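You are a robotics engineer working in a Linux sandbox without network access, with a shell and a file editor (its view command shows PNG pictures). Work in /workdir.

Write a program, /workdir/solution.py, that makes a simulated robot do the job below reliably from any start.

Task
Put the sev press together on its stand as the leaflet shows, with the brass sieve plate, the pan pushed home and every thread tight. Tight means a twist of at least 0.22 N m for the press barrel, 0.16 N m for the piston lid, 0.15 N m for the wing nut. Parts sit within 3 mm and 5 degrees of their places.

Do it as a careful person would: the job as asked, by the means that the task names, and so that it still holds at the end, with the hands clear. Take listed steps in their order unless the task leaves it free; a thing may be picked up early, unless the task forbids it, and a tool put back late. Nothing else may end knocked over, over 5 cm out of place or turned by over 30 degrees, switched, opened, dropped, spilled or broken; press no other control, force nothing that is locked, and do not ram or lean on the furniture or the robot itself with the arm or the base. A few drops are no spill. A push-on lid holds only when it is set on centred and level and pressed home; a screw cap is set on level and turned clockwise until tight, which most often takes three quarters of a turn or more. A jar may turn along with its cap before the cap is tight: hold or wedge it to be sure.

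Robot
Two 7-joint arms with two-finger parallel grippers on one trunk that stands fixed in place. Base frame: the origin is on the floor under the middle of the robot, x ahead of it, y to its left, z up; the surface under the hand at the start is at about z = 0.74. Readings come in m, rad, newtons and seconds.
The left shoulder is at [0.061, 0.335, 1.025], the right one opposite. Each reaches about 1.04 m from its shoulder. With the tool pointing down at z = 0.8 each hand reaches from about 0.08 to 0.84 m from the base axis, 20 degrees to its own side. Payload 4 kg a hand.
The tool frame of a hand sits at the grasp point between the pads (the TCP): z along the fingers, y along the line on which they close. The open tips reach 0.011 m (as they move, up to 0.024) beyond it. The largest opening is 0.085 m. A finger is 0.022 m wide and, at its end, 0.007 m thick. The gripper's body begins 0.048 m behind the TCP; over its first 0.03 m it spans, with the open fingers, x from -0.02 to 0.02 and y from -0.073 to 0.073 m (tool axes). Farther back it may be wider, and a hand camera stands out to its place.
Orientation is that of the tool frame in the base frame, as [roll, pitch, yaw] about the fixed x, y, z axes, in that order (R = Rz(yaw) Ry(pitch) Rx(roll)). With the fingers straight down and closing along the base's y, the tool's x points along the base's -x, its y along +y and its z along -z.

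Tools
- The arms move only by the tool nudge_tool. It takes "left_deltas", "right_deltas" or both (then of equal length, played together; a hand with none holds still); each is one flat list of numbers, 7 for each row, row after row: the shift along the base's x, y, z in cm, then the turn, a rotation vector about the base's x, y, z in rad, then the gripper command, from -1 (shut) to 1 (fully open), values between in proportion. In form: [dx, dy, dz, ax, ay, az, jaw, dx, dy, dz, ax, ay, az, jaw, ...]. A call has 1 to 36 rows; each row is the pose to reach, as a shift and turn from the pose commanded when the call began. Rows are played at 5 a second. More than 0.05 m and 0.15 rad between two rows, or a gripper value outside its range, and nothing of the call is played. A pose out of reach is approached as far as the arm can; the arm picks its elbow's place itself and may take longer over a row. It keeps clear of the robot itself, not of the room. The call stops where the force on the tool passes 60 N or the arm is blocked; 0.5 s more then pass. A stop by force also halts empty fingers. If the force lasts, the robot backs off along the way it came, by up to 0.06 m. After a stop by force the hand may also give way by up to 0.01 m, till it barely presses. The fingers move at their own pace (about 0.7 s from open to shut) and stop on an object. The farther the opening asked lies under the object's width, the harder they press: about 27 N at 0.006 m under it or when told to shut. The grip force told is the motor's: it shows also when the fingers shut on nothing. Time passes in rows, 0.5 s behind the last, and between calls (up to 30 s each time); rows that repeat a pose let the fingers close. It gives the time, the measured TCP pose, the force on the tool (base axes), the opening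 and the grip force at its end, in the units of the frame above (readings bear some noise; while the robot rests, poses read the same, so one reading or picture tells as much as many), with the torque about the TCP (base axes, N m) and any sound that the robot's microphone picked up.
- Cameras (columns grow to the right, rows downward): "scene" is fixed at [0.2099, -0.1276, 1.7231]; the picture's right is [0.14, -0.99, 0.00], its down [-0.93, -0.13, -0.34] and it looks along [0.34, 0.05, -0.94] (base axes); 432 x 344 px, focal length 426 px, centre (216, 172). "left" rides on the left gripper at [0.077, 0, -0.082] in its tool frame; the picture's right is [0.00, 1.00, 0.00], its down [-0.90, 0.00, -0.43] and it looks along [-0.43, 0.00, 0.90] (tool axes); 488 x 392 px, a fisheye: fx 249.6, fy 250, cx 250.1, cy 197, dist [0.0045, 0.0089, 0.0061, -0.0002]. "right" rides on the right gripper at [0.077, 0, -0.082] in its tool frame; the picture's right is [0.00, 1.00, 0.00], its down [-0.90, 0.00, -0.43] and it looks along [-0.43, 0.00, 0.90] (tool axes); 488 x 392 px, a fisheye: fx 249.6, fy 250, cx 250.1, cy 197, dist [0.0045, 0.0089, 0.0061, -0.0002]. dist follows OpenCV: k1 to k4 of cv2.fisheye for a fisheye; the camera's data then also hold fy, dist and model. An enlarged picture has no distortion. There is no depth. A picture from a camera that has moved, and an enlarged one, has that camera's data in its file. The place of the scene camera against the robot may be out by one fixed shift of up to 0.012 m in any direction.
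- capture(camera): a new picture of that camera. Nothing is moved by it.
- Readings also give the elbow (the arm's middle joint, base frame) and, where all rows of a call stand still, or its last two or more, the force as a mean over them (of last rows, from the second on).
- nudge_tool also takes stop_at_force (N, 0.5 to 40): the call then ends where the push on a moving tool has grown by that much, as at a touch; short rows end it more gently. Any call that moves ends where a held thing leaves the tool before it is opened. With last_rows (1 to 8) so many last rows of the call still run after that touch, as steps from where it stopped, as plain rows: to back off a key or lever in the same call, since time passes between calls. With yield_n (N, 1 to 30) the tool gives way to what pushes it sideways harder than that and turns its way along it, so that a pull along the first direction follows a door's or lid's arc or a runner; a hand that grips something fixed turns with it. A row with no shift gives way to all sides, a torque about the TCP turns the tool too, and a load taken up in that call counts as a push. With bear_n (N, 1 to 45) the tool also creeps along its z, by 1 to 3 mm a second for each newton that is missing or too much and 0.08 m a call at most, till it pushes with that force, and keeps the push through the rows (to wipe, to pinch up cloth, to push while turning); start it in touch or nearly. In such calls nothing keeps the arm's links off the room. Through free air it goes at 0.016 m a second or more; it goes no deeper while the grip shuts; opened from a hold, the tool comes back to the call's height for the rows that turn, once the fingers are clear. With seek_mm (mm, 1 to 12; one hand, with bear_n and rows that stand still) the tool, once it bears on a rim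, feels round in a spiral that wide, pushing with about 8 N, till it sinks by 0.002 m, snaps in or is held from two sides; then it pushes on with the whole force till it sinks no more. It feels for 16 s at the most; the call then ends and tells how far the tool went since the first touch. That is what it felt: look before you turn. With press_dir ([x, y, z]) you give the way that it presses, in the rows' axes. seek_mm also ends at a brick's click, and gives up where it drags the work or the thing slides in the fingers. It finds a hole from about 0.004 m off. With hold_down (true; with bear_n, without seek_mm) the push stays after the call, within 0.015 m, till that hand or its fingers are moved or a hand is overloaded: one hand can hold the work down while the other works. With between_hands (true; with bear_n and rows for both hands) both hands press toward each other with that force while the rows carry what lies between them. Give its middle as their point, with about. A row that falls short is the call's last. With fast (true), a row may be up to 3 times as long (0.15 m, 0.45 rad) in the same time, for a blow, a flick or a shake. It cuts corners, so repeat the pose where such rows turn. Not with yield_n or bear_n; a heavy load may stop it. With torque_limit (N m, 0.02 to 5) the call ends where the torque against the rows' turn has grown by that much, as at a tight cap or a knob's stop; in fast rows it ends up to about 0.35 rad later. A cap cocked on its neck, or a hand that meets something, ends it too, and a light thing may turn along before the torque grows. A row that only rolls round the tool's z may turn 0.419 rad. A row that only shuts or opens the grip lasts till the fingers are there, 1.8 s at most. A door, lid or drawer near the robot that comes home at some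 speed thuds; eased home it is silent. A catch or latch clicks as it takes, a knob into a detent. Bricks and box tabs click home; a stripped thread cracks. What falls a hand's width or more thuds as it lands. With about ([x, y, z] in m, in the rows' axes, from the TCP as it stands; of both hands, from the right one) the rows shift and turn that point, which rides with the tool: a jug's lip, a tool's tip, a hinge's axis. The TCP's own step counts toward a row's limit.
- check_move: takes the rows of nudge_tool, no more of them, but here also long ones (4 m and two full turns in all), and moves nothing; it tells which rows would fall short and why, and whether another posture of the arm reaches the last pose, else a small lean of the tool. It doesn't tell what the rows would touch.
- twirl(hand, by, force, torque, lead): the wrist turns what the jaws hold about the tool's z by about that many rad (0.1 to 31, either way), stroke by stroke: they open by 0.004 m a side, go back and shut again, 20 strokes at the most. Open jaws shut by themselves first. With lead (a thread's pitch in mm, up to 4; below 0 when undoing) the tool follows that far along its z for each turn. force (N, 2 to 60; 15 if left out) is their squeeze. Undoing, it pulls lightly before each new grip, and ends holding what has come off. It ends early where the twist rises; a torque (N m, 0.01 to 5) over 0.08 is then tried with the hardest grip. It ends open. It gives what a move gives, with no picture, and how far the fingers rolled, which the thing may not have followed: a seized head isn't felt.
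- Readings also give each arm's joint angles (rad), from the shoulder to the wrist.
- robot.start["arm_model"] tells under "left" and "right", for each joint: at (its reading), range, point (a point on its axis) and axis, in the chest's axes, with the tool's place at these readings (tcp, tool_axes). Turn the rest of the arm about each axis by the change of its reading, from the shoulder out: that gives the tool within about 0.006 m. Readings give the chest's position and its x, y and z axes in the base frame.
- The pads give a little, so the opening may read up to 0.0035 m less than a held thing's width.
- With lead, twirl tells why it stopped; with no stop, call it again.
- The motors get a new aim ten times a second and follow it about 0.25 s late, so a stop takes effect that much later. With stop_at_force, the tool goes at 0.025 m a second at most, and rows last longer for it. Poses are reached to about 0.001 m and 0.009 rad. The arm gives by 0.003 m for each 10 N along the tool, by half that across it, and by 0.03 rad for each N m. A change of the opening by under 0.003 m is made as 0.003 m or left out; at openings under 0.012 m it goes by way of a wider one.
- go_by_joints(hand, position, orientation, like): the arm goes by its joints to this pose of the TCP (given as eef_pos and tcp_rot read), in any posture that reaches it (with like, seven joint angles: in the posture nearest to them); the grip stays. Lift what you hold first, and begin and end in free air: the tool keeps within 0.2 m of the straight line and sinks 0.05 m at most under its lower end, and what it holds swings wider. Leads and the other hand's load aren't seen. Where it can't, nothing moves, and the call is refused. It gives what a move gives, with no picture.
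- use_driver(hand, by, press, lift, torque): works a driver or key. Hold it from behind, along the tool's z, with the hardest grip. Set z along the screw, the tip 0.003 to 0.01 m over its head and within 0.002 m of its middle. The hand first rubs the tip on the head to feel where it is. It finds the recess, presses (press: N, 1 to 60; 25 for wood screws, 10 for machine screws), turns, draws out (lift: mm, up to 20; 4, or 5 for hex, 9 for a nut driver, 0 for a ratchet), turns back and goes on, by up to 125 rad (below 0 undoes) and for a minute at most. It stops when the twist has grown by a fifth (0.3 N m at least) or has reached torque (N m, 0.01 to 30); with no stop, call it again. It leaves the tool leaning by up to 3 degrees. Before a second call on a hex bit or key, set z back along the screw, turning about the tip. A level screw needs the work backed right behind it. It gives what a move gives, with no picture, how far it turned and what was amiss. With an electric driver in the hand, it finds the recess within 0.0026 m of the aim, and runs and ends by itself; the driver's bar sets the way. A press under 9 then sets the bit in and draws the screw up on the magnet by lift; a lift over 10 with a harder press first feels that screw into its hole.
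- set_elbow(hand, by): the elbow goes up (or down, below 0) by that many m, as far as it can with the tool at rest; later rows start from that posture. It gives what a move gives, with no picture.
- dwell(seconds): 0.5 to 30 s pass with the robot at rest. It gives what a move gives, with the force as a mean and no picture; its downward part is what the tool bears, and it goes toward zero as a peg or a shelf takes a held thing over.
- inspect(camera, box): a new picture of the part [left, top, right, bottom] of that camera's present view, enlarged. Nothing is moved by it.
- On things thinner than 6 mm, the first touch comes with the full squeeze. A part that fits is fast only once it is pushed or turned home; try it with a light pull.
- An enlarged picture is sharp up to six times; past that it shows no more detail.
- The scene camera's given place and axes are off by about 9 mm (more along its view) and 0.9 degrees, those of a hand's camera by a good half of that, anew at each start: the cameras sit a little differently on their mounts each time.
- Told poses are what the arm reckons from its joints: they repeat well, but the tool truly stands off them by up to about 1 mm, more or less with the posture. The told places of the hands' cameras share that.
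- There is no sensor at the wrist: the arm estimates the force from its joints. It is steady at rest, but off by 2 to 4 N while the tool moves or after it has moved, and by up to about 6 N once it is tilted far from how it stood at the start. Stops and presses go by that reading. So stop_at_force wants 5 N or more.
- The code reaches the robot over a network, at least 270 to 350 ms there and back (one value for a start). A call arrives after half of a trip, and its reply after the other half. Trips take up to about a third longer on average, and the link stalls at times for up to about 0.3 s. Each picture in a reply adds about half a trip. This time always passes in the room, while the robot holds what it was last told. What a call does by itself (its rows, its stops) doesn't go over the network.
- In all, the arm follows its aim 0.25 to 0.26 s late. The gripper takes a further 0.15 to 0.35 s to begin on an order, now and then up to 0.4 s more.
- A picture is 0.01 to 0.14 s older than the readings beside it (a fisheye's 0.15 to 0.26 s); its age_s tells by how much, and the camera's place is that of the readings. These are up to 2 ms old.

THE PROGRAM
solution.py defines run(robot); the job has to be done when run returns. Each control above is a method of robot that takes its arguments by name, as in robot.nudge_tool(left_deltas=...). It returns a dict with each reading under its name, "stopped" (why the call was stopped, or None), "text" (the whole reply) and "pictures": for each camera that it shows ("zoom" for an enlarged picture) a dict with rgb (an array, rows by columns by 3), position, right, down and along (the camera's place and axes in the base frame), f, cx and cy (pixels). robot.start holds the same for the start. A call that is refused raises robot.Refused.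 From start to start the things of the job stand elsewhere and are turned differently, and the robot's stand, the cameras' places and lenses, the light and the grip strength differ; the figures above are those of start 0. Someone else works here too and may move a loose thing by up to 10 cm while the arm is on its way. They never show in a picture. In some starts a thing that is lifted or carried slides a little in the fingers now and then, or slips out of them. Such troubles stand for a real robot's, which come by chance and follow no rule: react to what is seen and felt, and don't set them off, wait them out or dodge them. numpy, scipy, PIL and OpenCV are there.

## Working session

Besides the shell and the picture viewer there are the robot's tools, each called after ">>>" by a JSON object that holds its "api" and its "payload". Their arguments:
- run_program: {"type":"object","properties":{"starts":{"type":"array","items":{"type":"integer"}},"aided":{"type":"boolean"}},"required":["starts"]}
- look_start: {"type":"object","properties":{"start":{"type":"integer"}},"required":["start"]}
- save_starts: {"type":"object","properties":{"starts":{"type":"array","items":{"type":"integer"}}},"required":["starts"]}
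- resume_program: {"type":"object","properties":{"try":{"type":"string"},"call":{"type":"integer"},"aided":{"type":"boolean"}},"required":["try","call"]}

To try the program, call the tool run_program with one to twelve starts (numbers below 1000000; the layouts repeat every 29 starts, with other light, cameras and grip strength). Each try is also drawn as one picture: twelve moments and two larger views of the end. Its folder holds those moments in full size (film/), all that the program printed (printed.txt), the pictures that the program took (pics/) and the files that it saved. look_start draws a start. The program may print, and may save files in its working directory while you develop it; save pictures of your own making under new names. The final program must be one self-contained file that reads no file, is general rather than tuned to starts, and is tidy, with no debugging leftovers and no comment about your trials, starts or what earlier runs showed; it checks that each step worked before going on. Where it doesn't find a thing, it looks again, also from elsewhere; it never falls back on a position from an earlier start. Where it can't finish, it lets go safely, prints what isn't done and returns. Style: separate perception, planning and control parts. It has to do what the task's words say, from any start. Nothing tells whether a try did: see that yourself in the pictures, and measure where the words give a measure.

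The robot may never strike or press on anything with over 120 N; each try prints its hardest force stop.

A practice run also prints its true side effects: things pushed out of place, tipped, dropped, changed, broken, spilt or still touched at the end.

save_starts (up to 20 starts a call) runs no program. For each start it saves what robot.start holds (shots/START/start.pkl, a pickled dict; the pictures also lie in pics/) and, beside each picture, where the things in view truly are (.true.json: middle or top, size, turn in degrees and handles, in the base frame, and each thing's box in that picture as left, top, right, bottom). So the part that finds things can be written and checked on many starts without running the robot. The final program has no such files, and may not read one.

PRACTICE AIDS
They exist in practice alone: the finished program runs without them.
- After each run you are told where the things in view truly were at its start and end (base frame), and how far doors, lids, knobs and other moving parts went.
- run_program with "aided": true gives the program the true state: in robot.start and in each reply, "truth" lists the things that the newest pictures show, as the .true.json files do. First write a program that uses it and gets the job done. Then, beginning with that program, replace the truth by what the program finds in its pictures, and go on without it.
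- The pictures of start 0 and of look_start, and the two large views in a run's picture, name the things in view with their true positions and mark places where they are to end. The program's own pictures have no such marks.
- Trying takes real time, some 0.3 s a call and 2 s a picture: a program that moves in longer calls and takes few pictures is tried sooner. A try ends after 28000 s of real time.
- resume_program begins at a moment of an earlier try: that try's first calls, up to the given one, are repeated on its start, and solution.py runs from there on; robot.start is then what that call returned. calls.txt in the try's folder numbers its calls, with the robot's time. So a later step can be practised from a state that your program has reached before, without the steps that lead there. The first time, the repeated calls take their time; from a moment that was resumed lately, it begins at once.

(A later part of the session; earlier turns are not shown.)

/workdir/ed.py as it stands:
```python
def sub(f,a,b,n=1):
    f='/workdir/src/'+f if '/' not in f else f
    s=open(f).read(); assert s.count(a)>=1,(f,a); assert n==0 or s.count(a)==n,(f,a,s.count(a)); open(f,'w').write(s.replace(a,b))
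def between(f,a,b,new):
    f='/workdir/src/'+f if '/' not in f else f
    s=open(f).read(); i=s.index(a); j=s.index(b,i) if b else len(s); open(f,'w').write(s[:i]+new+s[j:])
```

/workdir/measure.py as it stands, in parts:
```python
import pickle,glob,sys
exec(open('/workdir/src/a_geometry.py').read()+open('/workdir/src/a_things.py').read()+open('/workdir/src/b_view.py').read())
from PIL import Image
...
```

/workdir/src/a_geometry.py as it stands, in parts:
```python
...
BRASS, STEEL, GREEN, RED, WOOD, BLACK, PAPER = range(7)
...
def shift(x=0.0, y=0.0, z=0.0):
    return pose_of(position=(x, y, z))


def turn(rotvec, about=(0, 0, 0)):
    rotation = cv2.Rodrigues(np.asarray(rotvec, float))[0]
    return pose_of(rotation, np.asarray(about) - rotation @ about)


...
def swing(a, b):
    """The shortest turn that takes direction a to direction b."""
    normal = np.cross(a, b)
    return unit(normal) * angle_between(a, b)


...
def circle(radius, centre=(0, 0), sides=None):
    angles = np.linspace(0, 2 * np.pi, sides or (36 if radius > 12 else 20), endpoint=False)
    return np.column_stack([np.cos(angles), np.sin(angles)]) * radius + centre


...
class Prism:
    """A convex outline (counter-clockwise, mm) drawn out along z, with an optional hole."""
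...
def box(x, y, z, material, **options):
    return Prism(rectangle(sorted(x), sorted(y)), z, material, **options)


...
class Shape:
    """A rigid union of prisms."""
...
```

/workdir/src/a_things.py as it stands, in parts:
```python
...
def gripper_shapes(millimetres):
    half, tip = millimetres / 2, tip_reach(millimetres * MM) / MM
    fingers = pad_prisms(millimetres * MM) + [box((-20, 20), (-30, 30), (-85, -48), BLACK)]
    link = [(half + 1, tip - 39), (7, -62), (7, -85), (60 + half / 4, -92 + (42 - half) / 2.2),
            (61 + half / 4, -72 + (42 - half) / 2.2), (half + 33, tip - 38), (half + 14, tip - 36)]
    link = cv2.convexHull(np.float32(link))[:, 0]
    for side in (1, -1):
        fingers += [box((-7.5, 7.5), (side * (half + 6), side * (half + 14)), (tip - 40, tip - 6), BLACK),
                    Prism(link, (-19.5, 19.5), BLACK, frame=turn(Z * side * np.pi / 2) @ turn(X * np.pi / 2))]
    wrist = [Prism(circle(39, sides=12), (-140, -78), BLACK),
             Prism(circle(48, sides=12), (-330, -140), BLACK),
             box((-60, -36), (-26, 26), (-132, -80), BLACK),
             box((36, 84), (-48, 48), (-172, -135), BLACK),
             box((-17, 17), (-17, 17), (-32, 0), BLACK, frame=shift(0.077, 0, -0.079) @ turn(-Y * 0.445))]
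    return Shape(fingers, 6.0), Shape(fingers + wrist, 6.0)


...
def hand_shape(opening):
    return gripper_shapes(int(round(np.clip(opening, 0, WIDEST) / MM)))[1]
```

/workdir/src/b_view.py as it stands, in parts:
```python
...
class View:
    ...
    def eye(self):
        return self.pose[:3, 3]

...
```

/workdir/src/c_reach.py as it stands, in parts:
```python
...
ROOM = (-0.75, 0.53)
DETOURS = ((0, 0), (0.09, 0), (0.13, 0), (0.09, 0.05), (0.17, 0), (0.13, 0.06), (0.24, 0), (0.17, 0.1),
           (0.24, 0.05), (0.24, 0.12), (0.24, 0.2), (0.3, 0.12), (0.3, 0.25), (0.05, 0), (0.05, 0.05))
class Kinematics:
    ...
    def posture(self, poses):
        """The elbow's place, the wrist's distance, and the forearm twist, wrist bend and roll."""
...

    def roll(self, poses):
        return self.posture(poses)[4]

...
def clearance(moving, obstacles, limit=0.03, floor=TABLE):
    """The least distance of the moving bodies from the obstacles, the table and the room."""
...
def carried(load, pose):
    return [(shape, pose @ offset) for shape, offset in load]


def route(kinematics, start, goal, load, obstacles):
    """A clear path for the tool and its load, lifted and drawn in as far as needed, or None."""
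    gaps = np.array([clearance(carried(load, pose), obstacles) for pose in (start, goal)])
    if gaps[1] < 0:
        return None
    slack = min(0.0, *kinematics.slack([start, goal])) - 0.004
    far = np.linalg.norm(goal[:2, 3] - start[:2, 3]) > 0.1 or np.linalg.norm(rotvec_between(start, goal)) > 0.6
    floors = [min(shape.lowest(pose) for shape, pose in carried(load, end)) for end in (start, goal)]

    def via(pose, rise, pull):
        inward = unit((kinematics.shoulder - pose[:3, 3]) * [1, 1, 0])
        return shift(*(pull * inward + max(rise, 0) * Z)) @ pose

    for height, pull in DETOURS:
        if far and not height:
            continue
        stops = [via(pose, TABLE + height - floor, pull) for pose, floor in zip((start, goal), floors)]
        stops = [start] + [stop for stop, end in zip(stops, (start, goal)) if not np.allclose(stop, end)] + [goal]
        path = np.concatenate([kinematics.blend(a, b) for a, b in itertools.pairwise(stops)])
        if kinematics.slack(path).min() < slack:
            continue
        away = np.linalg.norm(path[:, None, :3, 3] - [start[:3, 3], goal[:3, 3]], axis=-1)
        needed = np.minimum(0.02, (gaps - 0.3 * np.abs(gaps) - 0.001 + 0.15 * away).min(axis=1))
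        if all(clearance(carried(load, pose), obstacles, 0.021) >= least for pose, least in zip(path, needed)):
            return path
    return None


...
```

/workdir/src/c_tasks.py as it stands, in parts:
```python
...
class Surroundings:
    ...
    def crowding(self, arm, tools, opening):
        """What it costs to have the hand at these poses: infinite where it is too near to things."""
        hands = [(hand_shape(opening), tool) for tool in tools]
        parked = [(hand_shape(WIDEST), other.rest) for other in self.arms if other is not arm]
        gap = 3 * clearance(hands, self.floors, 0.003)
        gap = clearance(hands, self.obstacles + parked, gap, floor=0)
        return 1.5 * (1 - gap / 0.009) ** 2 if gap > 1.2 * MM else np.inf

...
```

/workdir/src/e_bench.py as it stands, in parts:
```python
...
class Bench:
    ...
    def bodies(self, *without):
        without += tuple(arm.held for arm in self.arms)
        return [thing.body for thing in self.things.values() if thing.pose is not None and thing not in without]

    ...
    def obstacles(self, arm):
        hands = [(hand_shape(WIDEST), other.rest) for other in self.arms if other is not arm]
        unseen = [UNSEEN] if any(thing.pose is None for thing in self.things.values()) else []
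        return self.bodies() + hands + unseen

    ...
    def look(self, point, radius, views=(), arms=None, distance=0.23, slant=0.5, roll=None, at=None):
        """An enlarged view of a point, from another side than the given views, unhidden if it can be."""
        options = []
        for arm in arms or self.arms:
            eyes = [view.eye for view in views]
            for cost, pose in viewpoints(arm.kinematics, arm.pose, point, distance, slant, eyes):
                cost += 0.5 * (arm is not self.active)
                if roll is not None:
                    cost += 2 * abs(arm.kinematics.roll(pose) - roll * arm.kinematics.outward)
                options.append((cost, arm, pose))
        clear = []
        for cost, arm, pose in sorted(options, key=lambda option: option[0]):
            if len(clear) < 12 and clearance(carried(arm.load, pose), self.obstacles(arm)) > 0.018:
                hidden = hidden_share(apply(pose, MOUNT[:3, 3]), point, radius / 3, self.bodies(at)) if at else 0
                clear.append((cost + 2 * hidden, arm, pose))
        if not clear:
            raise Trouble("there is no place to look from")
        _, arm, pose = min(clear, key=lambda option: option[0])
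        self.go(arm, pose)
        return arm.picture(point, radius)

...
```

```bash
cd /workdir && python - <<'E'
from ed import *
between('a_things.py','    wrist = [Prism(circle(39','    return Shape(fingers, 6.0)','''    wrist = [Prism(circle(43, sides=12), (-140, -78), BLACK),
             Prism(circle(56, sides=12), (-310, -138), BLACK),
             box((-63, -36), (-29, 29), (-135, -78), BLACK),
             box((36, 88), (-52, 52), (-176, -131), BLACK),
             box((-20, 20), (-20, 20), (-34, 3), BLACK, frame=shift(0.077, 0, -0.079) @ turn(-Y * 0.445))]
''')
sub('c_reach.py','''DETOURS =''','''FOREARM = Shape([Prism(circle(82, sides=10), (-75, 260), BLACK)], 20.0)
DETOURS =''')
sub('c_reach.py','''    def roll(self, poses):''','''    def limb(self, load, pose):
        """The forearm and what the tool carries, as bodies."""
        wrist = self.wrist(pose)
        return carried(load, pose) + [(FOREARM, shift(*wrist) @ turn(swing(Z, self.posture(pose)[0] - wrist)))]

    def roll(self, poses):''')
sub('c_reach.py','gaps = np.array([clearance(carried(load, pose), obstacles) for pose in (start, goal)])','gaps = np.array([clearance(kinematics.limb(load, pose), obstacles) for pose in (start, goal)])')
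sub('c_reach.py','if all(clearance(carried(load, pose), obstacles, 0.021) >= least','if all(clearance(kinematics.limb(load, pose), obstacles, 0.021) >= least')
sub('c_tasks.py','''        hands = [(hand_shape(opening), tool) for tool in tools]
''','''        hands = arm.kinematics.limb([(hand_shape(opening), np.eye(4))], tools[-1])
        hands += [(hand_shape(opening), tool) for tool in tools[:-1]]
''')
sub('e_bench.py','clearance(carried(arm.load, pose), self.obstacles(arm)) > 0.018','clearance(arm.kinematics.limb(arm.load, pose), self.obstacles(arm)) > 0.018')
E
cat t5.py; export OMP_NUM_THREADS=1; (timeout 550 python t5.py 0 2 4 6 7 8 13 > o1.txt 2>&1 & timeout 550 python t5.py 17 18 19 20 21 23 25 > o2.txt 2>&1; wait); cat o1.txt o2.txt
```

```text
from lib import *
class A:
    def __init__(s,st,side):
        s.side=side; s.kinematics=Kinematics(st['arm_model'][side],st['chest position']); s.rest=shift(.42,.38*s.kinematics.outward,1.06)@turn(Z*np.pi)@DOWN
T0=press_things()
for s in map(int,sys.argv[1:]):
    d,cams,sp=calibrated(s); T={t.name:t for t in T0}; res=pickle.load(open(f'data/found{s}.pkl','rb'))
    st=pickle.load(open(f'shots/{s}/start.pkl','rb')); arms=[A(st,k) for k in('left','right')]
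    for k,t in T.items():
        t.pose=res.get(k); t.fitted=False
    T['stand'].pose=sp
    vs=[mk(x,cams) for x in d['views'] if x['tag']=='press barrel']
    if knurl_balance(T['barrel'].pose,vs)<0: T['barrel'].pose=T['barrel'].pose@turn(X*np.pi,T['barrel'].shape.centre)
    for k in('large board','small board'):
        tr=d['truth'][NAMES[k]]; T[k].pose=shift(*tr['centre'][:2],TABLE)@turn(Z*np.radians(tr['yaw']+90))
    for k in PINCHES: T[k].pose=settled(T[k].shape,T[k].pose,[T[b].body for b in('large board','small board')])
    def room(*w):
        isf=lambda t:t.fitted or 'board' in t.name or t.name=='stand'
        return Surroundings(arms,[t.body for t in T.values() if isf(t) and t not in w],[t.body for t in T.values() if t not in w and not isf(t)])
    stand=T['stand']; others=[t.body for t in T.values() if t is not stand]
    step=stand_shift(stand,arms,others); line=f'{s} shift {(step*1e3).round()}'
    if step.any():
        k,p=drags(stand.pose,step); b=room(stand).best_stroke(k,.036,p); line+=f' drag {b is not None}'; stand.pose=shift(*step)@stand.pose
    line+=f" slack {max(a.kinematics.slack(shift(*stand.pose[:3,3]+HIGHEST_WORK*Z)@DOWN,True) for a in arms)*1e3:.0f}"
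    line+=f" push {room(T['pan']).best_stroke(pushes(stand.pose@PAN_HOME),0) is not None}"
    for n in ['pan','cup','sieve plate','barrel','lid','crank','wing nut']:
        th=T[n]
        ways=pan_ways(th.shape,stand.pose,[t.body for t in T.values() if t not in(th,stand)]) if n=='pan' else ways_down(SEATS[n],T[SEATS[n].base].pose)
        line+=f' | {n.split()[-1]}:'
        for it in range(4):
            t0=time.time(); pl=Planner(th,room(th),ways); m,stops=pl.next_move()
            if m is None:
                line+=f' NONE seat{int(bool(pl.seat_in_reach()))}'; m=pl.move(th.pose,ASIDE); stops=-1
                if m is None or not pl.seat_in_reach(): line+=' STUCK'; break
            lean=lambda p:np.degrees(np.arccos(-(p@m.grasp.tool)[2,2]))
            line+=f' [{stops}{m.arm.side[0]} c{m.cost:.1f} {lean(m.source):.0f}>{lean(m.way[0]):.0f} w{m.grasp.width*1e3:.0f}'+(f' {time.time()-t0:.0f}s' if time.time()-t0>3 else '')+']'
            if not stops: break
            th.pose=rested(th.shape,m.way[-1])
            if stops<0:
                r=min(th.rests,key=lambda r:abs(r[0][2,2]-th.pose[2,2])+abs(r[0][2,1]-th.pose[2,1])*(th.folds==1))[0]; th.pose=shift(*th.centre[:2],TABLE)@r
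        th.pose=stand.pose@PAN_HOME if n=='pan' else T[SEATS[n].base].pose@shift(z=SEATS[n].final*MM)@turn(Z*np.radians(SEATS[n].turns[0])); th.fitted=True
    print(line,flush=True)
0 shift [0. 0. 0.] slack 39 push True | pan: [0l c0.5 1>0 w3] | cup: [0r c0.2 0>0 w58] | plate: [0l c0.2 0>0 w49] | barrel: [1r c0.3 45>45 w50] [0r c0.1 0>0 w50] | lid: [1r c0.5 45>45 w59] [0r c0.2 0>0 w59] | crank: [0r c1.0 0>0 w20] | nut: [2r c1.7 0>0 w35 5s] [1l c2.2 0>64 w35] [0l c0.5 15>15 w36]
2 shift [-20.   0.   0.] drag True slack 16 push True | pan: [0l c0.7 0>0 w3] | cup: [0l c0.2 0>0 w58] | plate: [0l c0.2 0>0 w49] | barrel: [1r c0.5 35>55 w50] [0l c0.1 0>0 w50] | lid: [2r c0.6 29>25 w59] [1r c0.7 45>45 w59] [0l c0.5 0>0 w59] | crank: NONE seat1 [-1r c1.1 17>17 w12 3s] [1l c1.2 25>65 w17] [0r c0.5 15>15 w20] | nut: [1r c1.9 0>64 w35] [0l c0.5 15>15 w36]
4 shift [0. 0. 0.] slack 15 push True | pan: [0l c1.1 15>23 w3] | cup: [0l c0.3 0>0 w58] | plate: [0l c0.2 0>0 w49] | barrel: [1r c0.4 45>45 w50] [0l c0.3 0>0 w50] | lid: [2r c0.5 29>0 w59] [1l c1.0 38>55 w59] [0l c0.2 0>0 w59] | crank: [0r c0.6 15>15 w20] | nut: NONE seat1 [-1r c1.3 17>17 w12] [1r c2.1 0>64 w35] [0l c0.5 15>15 w36]
6 shift [0. 0. 0.] slack 60 push True | pan: [0l c0.5 0>0 w3] | cup: [0l c0.3 0>0 w58] | plate: [0l c0.2 0>0 w49] | barrel: [1l c0.4 47>45 w50] [0r c0.1 0>0 w50] | lid: [0r c0.2 0>0 w59] | crank: [0l c0.3 11>0 w20] | nut: NONE seat1 [-1r c1.4 17>17 w15] NONE seat1 [-1l c1.2 17>17 w36 23s] NONE seat1 [-1l c1.2 17>17 w36 24s] NONE seat1 [-1l c1.2 17>17 w36 23s]
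7 shift [-42. -13.   0.] drag True slack 9 push True | pan: NONE seat0 STUCK | cup: [0l c0.4 15>15 w58] | plate: [0r c0.3 12>12 w49] | barrel: [1r c0.3 45>45 w50] [0r c0.1 0>0 w50] | lid: [2r c0.3 0>0 w59] [1l c0.6 45>45 w59] [0r c0.6 0>0 w59] | crank: [0r c0.4 5>15 w20] | nut: [2r c1.7 0>0 w35 4s] [1l c2.2 0>64 w35] [0r c0.5 15>15 w36]
8 shift [0. 0. 0.] slack 33 push True | pan: [0l c0.5 0>0 w3] | cup: [0r c0.4 1>15 w58] | plate: [0r c0.3 12>12 w49] | barrel: [1r c2.9 38>65 w50] [0r c0.1 0>0 w50] | lid: [1r c0.5 45>45 w59] [0r c0.2 0>0 w59] | crank: [0r c0.3 0>0 w20] | nut: [2r c1.7 0>0 w35 5s] [1l c2.2 0>64 w35] [0r c0.2 0>0 w36]
/workdir/t5.py:35: RuntimeWarning: invalid value encountered in arccos
  lean=lambda p:np.degrees(np.arccos(-(p@m.grasp.tool)[2,2]))
13 shift [-20.   0.   0.] drag True slack 26 push True | pan: [0l c0.5 0>0 w3] | cup: [0l c0.2 0>0 w58] | plate: [0l c0.2 0>0 w49] | barrel: [0r c0.2 0>0 w50] | lid: [1l c0.4 55>35 w59] [0l c0.4 0>0 w59] | crank: [1r c0.5 35>35 w17] [0r c0.6 15>15 w20] | nut: NONE seat1 [-1l c1.3 nan>nan w37 3s] [1r c2.2 0>64 w35] [0l c0.3 0>0 w36]
17 shift [-28.   0.   0.] drag True slack 16 push True | pan: [0l c1.2 15>23 w3] | cup: [0l c0.2 0>0 w58] | plate: [0l c0.3 12>12 w49] | barrel: [2r c0.4 25>25 w50] [1r c0.4 45>45 w50] [0l c0.3 0>0 w50] | lid: [1r c0.7 47>45 w59] [0l c0.3 0>0 w59] | crank: [0r c1.6 15>15 w20] | nut: [1r c2.0 8>54 w35] [0l c0.5 15>15 w36]
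18 shift [-20.   0.   0.] drag True slack 22 push True | pan: [0l c0.7 0>35 w3] | cup: [0l c0.3 0>0 w58] | plate: [0r c0.3 12>12 w49] | barrel: [1r c0.3 45>45 w50] [0r c0.1 0>0 w50] | lid: [2r c0.3 0>0 w59] [1l c0.6 45>45 w59] [0r c0.5 0>0 w59] | crank: [0l c1.1 26>15 w20] | nut: [2r c1.7 0>0 w35 5s] [1l c2.2 0>64 w35] [0l c0.5 15>15 w36]
19 shift [-20.   0.   0.] drag True slack 16 push True | pan: [1l c0.2 0>0 w3] [0r c0.4 0>0 w3] | cup: [0r c0.2 0>0 w58] | plate: [0r c0.3 12>12 w49] | barrel: [1r c0.3 23>55 w50] [0r c0.1 0>0 w50] | lid: [1r c0.9 52>45 w59] [0r c0.3 0>0 w59] | crank: [0r c0.9 0>0 w20] | nut: NONE seat1 [-1r c1.7 17>17 w15] [1l c1.9 0>64 w35] [0r c0.5 15>15 w36]
20 shift [0. 0. 0.] slack 44 push True | pan: [0l c0.5 0>0 w3] | cup: [0l c0.2 0>0 w58] | plate: [0l c0.2 0>0 w49] | barrel: [2r c0.4 25>25 w50] [1r c0.4 45>45 w50] [0l c0.3 0>0 w50] | lid: [1r c0.5 45>45 w59] [0l c0.2 0>0 w59] | crank: [2l c1.5 12>0 w17] [1r c1.2 35>55 w17] [0l c0.6 15>15 w20] | nut: NONE seat1 [-1r c2.1 17>17 w20] NONE seat1 [-1r c0.9 17>17 w15 14s] NONE seat1 [-1r c0.9 17>17 w15 15s] NONE seat1 [-1r c0.9 17>17 w15 15s]
21 shift [-42. -13.   0.] drag True slack 7 push True | pan: NONE seat0 STUCK | cup: [0r c0.5 17>0 w58] | plate: [0l c0.3 12>12 w49] | barrel: [1r c1.3 29>65 w50] [0r c0.1 0>0 w50] | lid: [1r c0.7 47>45 w59] [0r c0.4 0>0 w59] | crank: [0r c0.6 15>15 w20] | nut: [2r c1.9 0>0 w35 4s] [1l c2.1 0>64 w35] [0r c0.5 15>15 w36]
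23 shift [0. 0. 0.] slack 45 push True | pan: [0l c0.5 0>0 w3] | cup: [0l c0.3 0>0 w58] | plate: [0l c0.2 0>0 w49] | barrel: [1r c0.9 45>45 w50] [0l c0.1 0>0 w50] | lid: NONE seat1 [-1r c2.0 17>17 w20 4s] [2r c0.3 0>25 w59] [1l c0.9 38>55 w59] [0l c0.2 0>0 w59] | crank: [0r c0.3 12>0 w20] | nut: [0l c0.5 17>0 w36]
25 shift [-42. -13.   0.] drag True slack 13 push True | pan: [0l c0.9 15>15 w3] | cup: [0l c0.4 15>15 w58] | plate: [0l c0.3 12>12 w49] | barrel: [1r c0.6 38>55 w50] [0r c0.1 0>0 w50] | lid: [1r c0.9 52>45 w59] [0r c0.3 0>0 w59] | crank: [0r c0.7 14>0 w20] | nut: [2r c1.7 0>0 w35 5s] [1l c2.1 0>64 w35] [0r c0.5 15>15 w36]
```

```bash
cd /workdir && ls && wc -l src/*.py && cat x/n6.py && cat x/dev.py
```

```text
__pycache__
build.py
cal0.pkl
data
dev.py
ed.py
lib.py
log.txt
lst.py
lst2.py
m1.py
m2.py
m3.py
m4.py
measure.py
mm.py
mont.py
o1.txt
o2.txt
off.py
pics
runs
shots
solution.py
src
start0
t1.py
t2.py
t3.py
t4.py
t5.py
t6.py
t7.py
t8.py
t9.py
truth.py
v
x
   267 src/a_geometry.py
   176 src/a_things.py
   493 src/b_view.py
   168 src/c_reach.py
   365 src/c_tasks.py
   142 src/d_arm.py
   208 src/e_bench.py
   371 src/f_job.py
  2190 total
def run(robot):
    job,_=load(robot,'/workdir/runs/028_start0/402.pkl')
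    crank,nut,lid=(job.things[n] for n in('crank','wing nut','lid'))
    print(job.confirm(crank),job.is_set_on(crank)); crank.fitted=True
    def step():
        job.locate(nut)
        seat=SEATS['wing nut']
        move=job.fetch(nut,lambda:ways_down(seat,lid.pose))
        arm,(above,seated)=move.arm,move.way
        job.go(arm,above@inverse(arm.in_hand))
        save(job,'above',above=above)
        view=job.check_hold(arm,above[:3,3],0.04)
        goal=shift(*job.base_shift(lid,view,arm))@above
        arm.slide(goal@inverse(arm.in_hand))
        h=lambda:apply(inverse(lid.pose),(arm.pose@arm.in_hand)[:3,3])*1e3
        print('hover',h()); arm.picture(above[:3,3],0.03)
        arm.feel(shift(z=-0.02)@arm.pose,6.0,0.0007); print('down',h()); say(arm)
        v=job.check_hold(arm,above[:3,3]-0.01*Z,0.03); print('down',h())
        save(job,'down',above=above)
        job.release(arm)
        job.confirm(nut); print(apply(inverse(lid.pose),nut.pose[:3,3])*1e3, np.degrees(angle_between(nut.pose[:3,2],Z)))
        save(job,'on')
    if not job.attempt(step,tries=6): return
    spy=dbg.spy
    width, wide = 0.0356, 0.052
    arm, (_, down) = job.stroke([plunges(nut.pose, 0.0065, width, 0.02)[k] for k in (0,3,6,9)][1::2], wide)
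    print(arm.side, apply(inverse(nut.pose),down[:3,3]), (inverse(nut.pose)@down)[:3,1])
    arm.feel(down)
    roll=lambda:float(arm.kinematics.roll(arm.pose))
    def tr():
        t=spy.truth; return f"nut {t['wing nut']['centre']} {t['wing nut']['yaw']:.0f} t{t['wing nut']['tilt']} crank {t['crank']['centre'][2]} t{t['crank']['tilt']} y{t['crank']['yaw']:.0f} lid y{t['piston lid']['yaw']:.0f}"
    total=0
    for k in range(24):
        if roll()>1.5: arm.spin(-np.pi,0.3)
        ok=arm.grip(width); t0=arm.twist; line=f'{k} grip {ok} {arm.opening} t0 {t0:.2f} fz {arm.reading("contact_force")[2]}:'
        a=1.72-roll(); st=False
        n=int(a/1.1)+1
        for j in range(n):
            r0=roll(); st=arm.spin(a/n,0.07,torque_limit=0.25); total+=roll()-r0
            line+=f' {arm.twist:.2f}/{arm.reading("contact_force")[2]}'
            if st: break
        print(line,f'total {total/2/np.pi:.2f}',tr(),st and arm.reply['stopped'])
        if st: break
        arm.set_jaw(wide)
        arm.slide(arm.pose@shift(z=0.0005))
    save(job,'snug')
    for k in range(30):
        arm.spin(0.04); print(f'{roll():.3f} tw {arm.twist:.2f} open {arm.opening} F {arm.reading("contact_force")}',tr(),[v for kk,v in arm.reply.items() if 'sound' in kk or 'heard' in kk],arm.reply['stopped'])
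        if arm.twist>1.2: break
    arm.set_jaw(wide); job.back_off(arm); job.confirm(nut); job.confirm(crank); print(job.misfit(nut),job.misfit(crank))
import pickle,sys,time,os,traceback,builtins
np.set_printoptions(suppress=True,precision=4,linewidth=200)
LOG=open('log.txt','a',buffering=1)
def print(*a,**k):
    builtins.print(*a,**k); builtins.print('>>',*a,file=LOG)
NAMES={'stand':'press stand','large board':'cup and plate board','small board':'barrel board','leaflet':'press leaflet','pan':'catch pan','cup':'lugged cup','sieve plate':'brass sieve plate','slot plate':'steel slot plate','barrel':'press barrel','lid':'piston lid','crank':'crank','wing nut':'wing nut'}
class Spy:
    job=None
    def __init__(s,robot): s.robot=robot; s.start=robot.start; s.n=0; s.Refused=robot.Refused; s.truth={t['name']:t for t in robot.start.get('truth') or []}; dbg.spy=s; s.busy=set()
    def __getattr__(s,n):
        f=getattr(s.robot,n)
        if not callable(f): return f
        def g(**k):
            try: r=f(**k)
            finally: s.n+=1
            s.last=r
            if s.job:
                for a in s.job.arms:
                    if a.held: s.busy.add(NAMES[a.held.name])
            for t in r.get('truth') or []:
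                o=s.truth.get(t['name']); s.truth[t['name']]=t
                if o and t['name'] not in s.busy and np.linalg.norm(np.subtract(o['centre'],t['centre']))>.006: dbg('MOVED',t['name'],np.subtract(t['centre'],o['centre']),'yaw',o['yaw'],t['yaw'],'tilt',o['tilt'],t['tilt'])
                s.busy.discard(t['name'])
            return r
        return g
def save(job,name,**extra):
    spy=job.arms[0].robot
    st=dict(n=spy.n,active=job.arms.index(job.active),things={k:(t.pose,t.fitted) for k,t in job.things.items()},extra=extra,
        arms=[dict(cam=vars(a.camera),jaw=a.jaw,held=a.held and a.held.name,in_hand=a.in_hand,grasp=a.grasp and vars(a.grasp),reply={k:v for k,v in a.reply.items() if k not in('pictures','truth')}) for a in job.arms],
        start={k:v for k,v in spy.first.items() if k!='truth'})
    pickle.dump(st,open(f'{spy.n}.pkl','wb')); dbg('==',name,f'cpu {time.process_time():.0f} rss {__import__("resource").getrusage(0).ru_maxrss//1000}',f"clock {job.active.reply.get('clock')}")
def load(robot,path):
    st=pickle.load(open(path,'rb')); spy=Spy(robot); spy.start=spy.first=st['start']; spy.n=st['n']; job=spy.job=Job(spy)
    for k,(p,f) in st['things'].items(): job.things[k].pose,job.things[k].fitted=p,f
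    for a,d in zip(job.arms,st['arms']):
        vars(a.camera).update(d['cam']); a.jaw=d['jaw']; a.held=d['held'] and job.things[d['held']]; a.in_hand=d['in_hand']; a.reply=d['reply']; a.grasp=d.get('grasp') and Grasp(**d['grasp'])
    job.active=job.arms[st['active']]
    r=spy.dwell(seconds=.5)
    for a in job.arms: a.reply=r
    return job,st['extra']
def fresh(robot):
    spy=Spy(robot); spy.first=robot.start; spy.job=Job(spy); return spy.job
def draw(view,items,name,sc=1.5):
    im=cv2.resize(view.raw,None,fx=sc,fy=sc,interpolation=cv2.INTER_CUBIC)
    for k,(shape,pose) in enumerate(items[:1]):
        e=shape.seen_from(apply(inverse(pose),view.eye))
        e=e.take(view.sees(apply(pose,e.points),items[:k]+items[k+1:]))
        for u,o,c in zip((view.project(apply(pose,e.points))+0.5)*sc-0.5,e.outline,e.contour):
            cv2.circle(im,(int(u[0]*16),int(u[1]*16)),12,(255,0,255) if o else (0,200,255) if c else (255,60,0),-1,cv2.LINE_AA,4)
    cv2.imwrite(name+'.jpg',im[...,::-1])
def dbg(*a,views=(),items=()):
    out=[]; first=None; spy=dbg.spy; th=spy.job and next((spy.job.things[x] for x in a if isinstance(x,str) and x in spy.job.things),None)
    c=th.shape.centre if th else np.zeros(3)
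    for x in a:
        if isinstance(x,np.ndarray) and x.shape==(4,4):
            if first is None:
                first=x; out.append(f'at{(apply(x,c)*1e3).round().astype(int)} tilt{np.degrees(angle_between(x[:3,2],Z)):.0f} yaw{np.degrees(heading(x[:,0])):.0f}')
                t=th and spy.truth.get(NAMES[th.name])
                if t: out.append(f"err{((apply(x,c)-t['centre'])*1e3).round().astype(int)} T{t['tilt']},{t['yaw']:.0f}")
            else: out.append(f'd{((apply(first,c)-apply(x,c))*1e3).round(1)} {np.degrees(th.turn_between(first,x) if th else 0):.1f}deg')
        elif isinstance(x,np.ndarray): out.append(str((x*1e3).round(1) if np.abs(x).max()<.15 else x.round(2)))
        elif isinstance(x,Move):
            lean=lambda p:np.degrees(angle_between((p@x.grasp.tool)[:3,2],-Z)); out.append(f'{x.arm.side} c{x.cost:.1f} lean {lean(x.source):.0f}>{lean(x.way[0]):.0f} w{x.grasp.width*1e3:.0f} o{x.opening*1e3:.0f}')
        elif isinstance(x,(float,np.floating)): out.append(f'{x*1e3:.1f}mm' if abs(x)<.09 else f'{x:.2f}')
        elif x is not None: out.append(str(x)[:300 if a[0]=='seek' else 90])
    builtins.print(spy.n,*out,file=LOG)
    for k,v in enumerate(views): draw(v,list(items),f'v{spy.n}_{a[0].replace(" ","")}{k}')
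dbg.save=save
def say(arm,tag=''):
    print(tag,'pos',(arm.pose[:3,3]*1e3).round(1),'F',arm.reading('contact_force'),'T',arm.reading('ft_torque'),'open',arm.opening,'|',arm.reply['stopped'])
def run(robot):
    print('missing',fresh(robot).work())
```

```bash
cd /workdir && cat src/f_job.py
```

```text
# ======================================================================================
# The job
# ======================================================================================

class Handling(Bench):
    """Taking things, carrying them and setting them down."""

    def pick(self, thing, move):
        """Takes a thing; gives False, with the hand still empty, if things round it have moved."""
        arm, grasp = move.arm, move.grasp
        self.go(arm, move.source @ grasp.tool @ shift(z=-APPROACH), move.opening)
        for stray in self.strays(arm.picture(), thing):
            before = stray.centre
            self.locate(stray)
            if np.linalg.norm(stray.centre - before) > 0.004:
                return False
        self.go(arm, move.source @ grasp.tool @ shift(z=-APPROACH))
        view, others = arm.picture(thing.centre, thing.shape.radius + 0.01), self.bodies(thing)
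        source = refine(thing.shape, move.source, [view], (2.5, 1.5, 1.2), others, STILL)
        dbg('hover', thing.name, agreement(thing.shape, source, [view], others) / thing.match, source, move.source, views=[view], items=[(thing.shape, source)] + others)
        if agreement(thing.shape, source, [view], others) < 0.6 * thing.match:
            return False
        tool = source @ grasp.tool
        if grasp.grounded:
            tool = self.touch_floor(arm, tool, grasp.width)
        elif arm.feel(tool):
            raise Trouble(f"the hand met something on its way to the {thing.name}")
        if grasp.rough:
            arm.set_jaw(0)
        if not (arm.gripping if grasp.rough else arm.grip(grasp.width)):
            raise Trouble(f"the fingers did not get hold of the {thing.name}")
        dbg('grip', arm.opening, grasp.width, arm.reading('contact_force'))
        off = apply(inverse(tool), arm.pose[:3, 3])
        arm.held, arm.grasp, arm.in_hand = thing, grasp, shift(-off[0], 0, -off[2]) @ inverse(tool) @ source
        self.overviews = []
        arm.slide(shift(z=0.03) @ arm.pose, 0.006)
        return True

    @staticmethod
    def touch_floor(arm, tool, width):
        """Levels the fingers and lowers them so that their tips will brush the floor as they shut."""
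        tool = turn(swing(tool[:3, 1], tool[:3, 1] * [1, 1, 0]), apply(tool, tip_reach(width) * Z)) @ tool
        swing_out = tip_reach(width) - tip_reach(arm.opening)
        arm.slide(tool @ shift(z=-0.03))
        if arm.feel(tool @ shift(z=-0.001)) or arm.feel(tool @ shift(z=swing_out + 0.007), 5.0, 0.0007):
            arm.send([arm.pose @ shift(z=0.0006 - swing_out)])
        dbg('floor', apply(inverse(tool), arm.pose[:3, 3]))
        if apply(inverse(tool), arm.pose[:3, 3])[2] < -0.002:
            raise Trouble("the fingertips landed on something")
        return tool

    def check_hold(self, arm, point, radius):
        """Looks how the thing sits in the fingers; gives the view."""
        thing = arm.held
        if not arm.gripping:
            raise Trouble(f"the {thing.name} has slipped out")
        view = arm.picture(point, radius)
        score, pose = held_pose(thing.shape, view.tool @ arm.in_hand, view, self.bodies())
        dbg('in hand', thing.name, score / thing.match, pose, view.tool @ arm.in_hand, views=[view], items=[(thing.shape, pose)] + self.bodies())
        arm.in_hand = inverse(view.tool) @ pose
        return view

    def release(self, arm):
        thing, arm.held = arm.held, None
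        thing.pose = arm.pose @ arm.in_hand
        arm.set_jaw(arm.opening + (0.008 if thing.name == "pan" else 0.016))
        self.back_off(arm, min(APPROACH, thing.shape.radius))

    @staticmethod
    def back_off(arm, distance=APPROACH):
        arm.send(straight(arm.pose, arm.pose @ shift(z=-distance), 0.008))

    def set_down(self, arm, way):
        thing = arm.held
        self.go(arm, way[0] @ inverse(arm.in_hand))
        if not arm.grasp.rough:
            self.check_hold(arm, apply(arm.pose @ arm.in_hand, thing.shape.centre), thing.shape.radius + 0.01)
        arm.feel(shift(z=-0.0005) @ way[-1] @ inverse(arm.in_hand), 5.0, 0.001)
        dbg('set down', (arm.pose @ arm.in_hand)[:3, 3] - way[-1][:3, 3], arm.reply['stopped'])
        self.release(arm)
        if thing.pose[2, 2] > 0.5:
            thing.pose = rested(thing.shape, thing.pose)

    def make_room(self, thing, seat_blocked):
        """Puts aside the thing that cannot be taken, or else a loose part that is in the way."""
        focus = apply(self.stand.pose, 0.12 * X * (thing.name == "pan")) if seat_blocked else thing.centre
        loose = [part for part in self.things.values() if part.name in PINCHES and not part.fitted
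                 and np.linalg.norm((part.centre - focus)[:2]) < 0.15 and not (seat_blocked and part is thing)]
        for part in sorted(loose, key=lambda part: np.linalg.norm(part.centre - focus)):
            self.locate(part)
            move = Planner(part, self.room(part)).move(part.pose, ASIDE)
            if move:
                print(f"Putting the {part.name} aside.")
                if self.pick(part, move):
                    self.set_down(move.arm, move.way)
                    self.locate(part)
                return
        raise Trouble(f"the {thing.name} cannot be taken to its place")

    def fetch(self, thing, ways):
        """Ends with the located thing in a hand, held so that it can go along one of its ways."""
        for _ in range(7):
            planner = Planner(thing, self.room(thing), ways())
            move, stops = planner.next_move()
            dbg('plan', thing.name, stops, move)
            if move is None:
                self.make_room(thing, not planner.seat_in_reach())
            elif self.pick(thing, move):
                if not stops:
                    return move
                self.set_down(move.arm, move.way)
            self.locate(thing)
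        raise Trouble(f"the {thing.name} could not be taken")

    def let_go(self):
        """After trouble: sets down what the hand still holds and takes the hand away."""
        arm = self.active
        if arm.held and arm.gripping:
            arm.send(straight(arm.pose, shift(z=0.03) @ arm.pose, 0.005), stop_at_force=15)
        if arm.held and arm.gripping:
            arm.held.pose = arm.pose @ arm.in_hand
            way = Planner(arm.held, self.room(arm.held)).delivery(arm, arm.grasp, ASIDE)[1]
            if way is not None:
                return self.set_down(arm, way)
        if arm.held:
            pose = arm.pose @ arm.in_hand
            arm.held.pose, arm.held = shift(z=TABLE + 0.005 - arm.held.shape.lowest(pose)) @ pose, None
        if arm.gripping:
            arm.set_jaw(arm.opening + 0.012)
        self.back_off(arm)

    def stroke(self, strokes, opening, without=(), prices=0.0):
        """Brings the hand that suits best to the start of one of the strokes; gives both."""
        best = self.room(*without).best_stroke(strokes, opening, prices)
        if best is None:
            raise Trouble("no hand can get there")
        arm, stroke = best
        self.go(arm, stroke[0], opening)
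        return arm, stroke


TIGHTENING = 0.45
ORDER = ("pan", "cup", "sieve plate", "barrel", "lid", "crank", "wing nut")


class Job(Handling):
    """The leaflet's steps. Each part is brought to its seat, made fast there and checked."""

    def draw_stand_near(self):
        """Slides the stand a little toward the robot if its top is at the edge of the arms' reach."""
        stand = self.stand
        step = stand_shift(stand, self.arms, self.bodies(stand))
        if step.any():
            strokes, prices = drags(stand.pose, step)
            arm, (_, start, end) = self.stroke(strokes, 0.036, [stand], prices)
            if arm.feel(start) or not arm.grip(0.0177):
                raise Trouble("the fingers did not get hold of the stand")
            arm.feel(shift(z=0.002) @ end, 35.0, 0.002)
            stand.pose = shift(*(arm.pose[:3, 3] - start[:3, 3]) * [1, 1, 0]) @ stand.pose
            dbg('drag', step, arm.pose[:3, 3] - start[:3, 3], arm.reading('contact_force'), arm.reply['stopped'])
            arm.set_jaw(0.036)
            self.back_off(arm)
            self.locate(stand)

    def seat_of(self, part, fast):
        """The pose of a part that is set on its seat, or made fast there."""
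        if part.name == "pan":
            return self.stand.pose @ PAN_HOME @ shift(0 if fast else 0.01)
        seat = SEATS[part.name]
        return self.things[seat.base].pose @ shift(z=MM * (seat.final if fast else seat.stop))

    def misfit(self, part):
        """How the part lies to its final place: the offset, in that place's axes, and the tilt."""
        pose = inverse(self.seat_of(part, True)) @ part.pose
        return pose[:3, 3], angle_between(pose[:3, 2], Z)

    def is_set_on(self, part):
        (x, y, z), tilt = self.misfit(part)
        if part.name == "pan":
            return -0.004 < x < 0.03 and np.hypot(y, z) < 0.004 and tilt < 0.08
        seat = SEATS[part.name]
        return np.hypot(x, y) < 0.004 and -0.004 < z < MM * (seat.stop - seat.final + 3) and tilt < 0.16

    def is_home(self, part):
        offset, tilt = self.misfit(part)
        dbg('misfit', part.name, offset, np.degrees(tilt))
        return np.hypot(*offset[:2]) < 0.0028 and abs(offset[2]) < 0.0025 and tilt < 0.07

    def slide_pan_in(self, pan):
        move = self.fetch(pan, lambda: pan_ways(pan.shape, self.stand.pose, self.bodies(pan, self.stand)))
        arm = move.arm
        self.go(arm, move.way[0] @ inverse(arm.in_hand))
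        view = self.check_hold(arm, apply(move.way[0], -0.03 * X), 0.1)
        self.base_shift(self.stand, view, arm)
        for pose in move.way[1:]:
            if arm.feel(pose @ inverse(arm.in_hand)):
                arm.send(straight(arm.pose, move.way[1] @ inverse(arm.in_hand), 0.005), stop_at_force=15)
                raise Trouble("the pan caught on the stand")
        arm.feel(shift(z=-0.003) @ arm.pose, 5.0, 0.0007)
        self.release(arm)

    def push_pan_home(self, pan):
        arm, (above, start, home) = self.stroke(pushes(self.seat_of(pan, True)), 0.0, [pan])
        inward = unit(home[:3, 3] - start[:3, 3])
        if arm.feel(start):
            raise Trouble("the fingers met something in front of the pan")
        touched = arm.feel(shift(*0.006 * inward) @ home, 8.0, 0.001)
        short = (home[:3, 3] - arm.pose[:3, 3]) @ inward
        dbg('push', touched, short)
        arm.slide(shift(*-0.008 * inward) @ arm.pose)
        arm.slide(above)
        pan.pose = self.seat_of(pan, True)
        if not touched or short > 0.003:
            raise Trouble("the pan did not come to its stop")

    def base_shift(self, base, view, arm):
        """How far a view from the hand shows the part below it off from where it was last seen."""
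        others = self.bodies(base) + carried(arm.load[1:], view.tool)
        shape = Shape(spindle_prisms(), 1.0) if base.name == "lid" else base.shape
        pose = refine(shape, base.pose, [view], (2.5, 1.5, 1, 1), others, STILL)
        dbg('base', base.name, agreement(shape, pose, [view], others) / base.match, pose, base.pose, views=[view], items=[(shape, pose)] + others)
        return pose[:3, 3] - base.pose[:3, 3]

    def lower_onto_seat(self, part):
        seat = SEATS[part.name]
        base = self.things[seat.base]
        move = self.fetch(part, lambda: ways_down(seat, base.pose))
        arm, (above, seated) = move.arm, move.way
        self.go(arm, above @ inverse(arm.in_hand))
        for spin in (0, 0, 0.04, -0.04):
            view = self.check_hold(arm, above[:3, 3], min(0.065, 2 * part.shape.radius))
            held = view.tool @ arm.in_hand
            goal = shift(*self.base_shift(base, view, arm)) @ above @ turn(Z * spin)
            if not part.folds:
                goal[:3, :3] = (turn(swing(held[:3, 2], goal[:3, 2])) @ held)[:3, :3]
            arm.slide(goal @ inverse(arm.in_hand))
            if self.descend(arm, seated, part):
                return self.release(arm)
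            arm.slide(goal @ inverse(arm.in_hand), 0.005)
        raise Trouble(f"the {part.name} does not go onto its seat")

    @staticmethod
    def descend(arm, seated, part):
        """Lowers the held part until it touches; tells whether it has come down to its seat."""
        def height():
            return (arm.pose @ arm.in_hand)[2, 3] - seated[2, 3]

        slack = 0.008 if part.name == "sieve plate" else 0.003
        arm.feel(shift(z=-height() - slack) @ arm.pose, 6.0, 0.001)
        dbg('descend', height(), arm.reading('contact_force'), arm.reply['stopped'])
        if height() > 0.0022 and arm.gripping:
            arm.seek()
            dbg('seek', height(), arm.reply['text'][-300:])
        return height() <= 0.0022

    def press_plate(self, plate):
        """Presses the plate down with the fingertips, which also tells whether it lies flat."""
        plate.pose = self.seat_of(plate, True)
        top = plate.shape.high[2]
        arm, (_, down) = self.stroke(plunges(plate.pose, top, 0.0, 0.035, (0, 0.15, -0.15)), 0.0, [plate])
        arm.feel(down @ shift(z=0.006), 7.0, 0.001)
        depth = apply(inverse(down), arm.pose[:3, 3])[2]
        dbg('plate depth', depth)
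        self.back_off(arm, 0.035)
        if depth > 0.004:
            plate.pose = None
        if not -0.0025 < depth < 0.004:
            raise Trouble("the sieve plate does not lie flat in the cup")

    def screw(self, part, height, width):
        """Screws the barrel or the lid down, gripping it at a height."""
        arm, (_, down) = self.stroke(plunges(part.pose, height, width, 0.03), width + 0.018)
        if arm.feel(down):
            raise Trouble(f"the hand met something on its way to the {part.name}")
        total, tight = 0.0, False
        while not tight and total < 10 * np.pi:
            turned, tight = arm.twirl(2 * np.pi, TIGHTENING, 2.0)
            dbg('twirl', turned, tight, arm.reply['stopped'], arm.reply.get('strokes'))
            total += max(turned, 1.0)
        self.back_off(arm)
        part.pose = self.seat_of(part, True)
        if not tight:
            raise Trouble(f"the {part.name} does not get tight")

    def find_square(self, lid):
        top, views = apply(lid.pose, 0.063 * Z), []
        for _ in range(3):
            views.append(self.look(top, 0.02, views, distance=0.16, at=lid))
        lid.pose = lid.pose @ turn(Z * square_turn(lid.pose, views))
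        dbg('square', lid.pose, views=views, items=[lid.body])

    def wind_nut(self, nut):
        """Screws the nut down by half turns, gripping it across its wings each time."""
        width, wide = 0.0356, 0.052
        arm, (_, down) = self.stroke([plunges(nut.pose, 0.0065, width, 0.02)[k] for k in (3, 9)], wide)
        if arm.feel(down):
            raise Trouble("the hand met something on its way to the wing nut")
        for _ in range(14):
            if arm.kinematics.roll(arm.pose) > 1.5:
                arm.spin(-np.pi)
            if not arm.grip(width):
                raise Trouble("the fingers did not get hold of the wing nut")
            stopped = arm.spin(1.72 - arm.kinematics.roll(arm.pose), torque_limit=0.2)
            dbg('wind', stopped, arm.twist, arm.kinematics.roll(arm.pose), arm.opening, arm.reply['stopped'])
            arm.set_jaw(wide)
            if stopped:
                break
        self.back_off(arm, 0.02)
        nut.pose = self.seat_of(nut, True)

    def make_fast(self, part):
        if part.name == "pan":
            self.push_pan_home(part)
        elif part.name == "sieve plate":
            return self.press_plate(part)
        elif part.name == "barrel":
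            self.screw(part, 0.04, 0.05)
        elif part.name == "lid":
            self.screw(part, 0.0145, 0.0594)
        elif part.name == "wing nut":
            self.wind_nut(part)
        if part.name not in ("cup", "crank") and not self.confirm(part) or not self.is_home(part):
            raise Trouble(f"the {part.name} is not home")

    def install(self, part):
        if part.name == "crank":
            self.find_square(self.things["lid"])
        self.locate(part)
        if not self.is_set_on(part):
            if part.name == "pan":
                self.slide_pan_in(part)
            else:
                self.lower_onto_seat(part)
            dbg.save(self, part.name + ' on')
            if part.name != "sieve plate" and not (self.confirm(part) and self.is_set_on(part)):
                raise Trouble(f"the {part.name} does not sit on its seat")
        self.make_fast(part)
        part.fitted = True

    def attempt(self, step, *arguments, tries=6):
        """Does a step, letting go and starting it again after trouble; tells whether it got done."""
        for _ in range(tries):
            try:
                step(*arguments)
                return True
            except Trouble as trouble:
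                print(f"Trouble: {trouble}.")
                dbg.save(self, 'trouble')
            try:
                self.let_go()
            except Trouble as trouble:
                print(f"Trouble while letting go: {trouble}.")
        return False

    def work(self):
        """Does the whole job; gives the names of the parts that are not fitted."""
        if self.stand.pose is not None or self.attempt(self.take_stock, tries=2):
            dbg.save(self, 'stock')
            if not self.things["pan"].fitted:
                self.attempt(self.draw_stand_near, tries=2)
            for name in ORDER:
                if not self.things[name].fitted and not self.attempt(self.install, self.things[name]):
                    break
                dbg.save(self, name)
        self.attempt(lambda: self.go(self.active, self.active.rest), tries=2)
        return [name for name in ORDER if not self.things[name].fitted]


def run(robot):
    missing = Job(robot).work()
    print(f"Not done: {', '.join(missing)}." if missing else "The press is assembled.")
```

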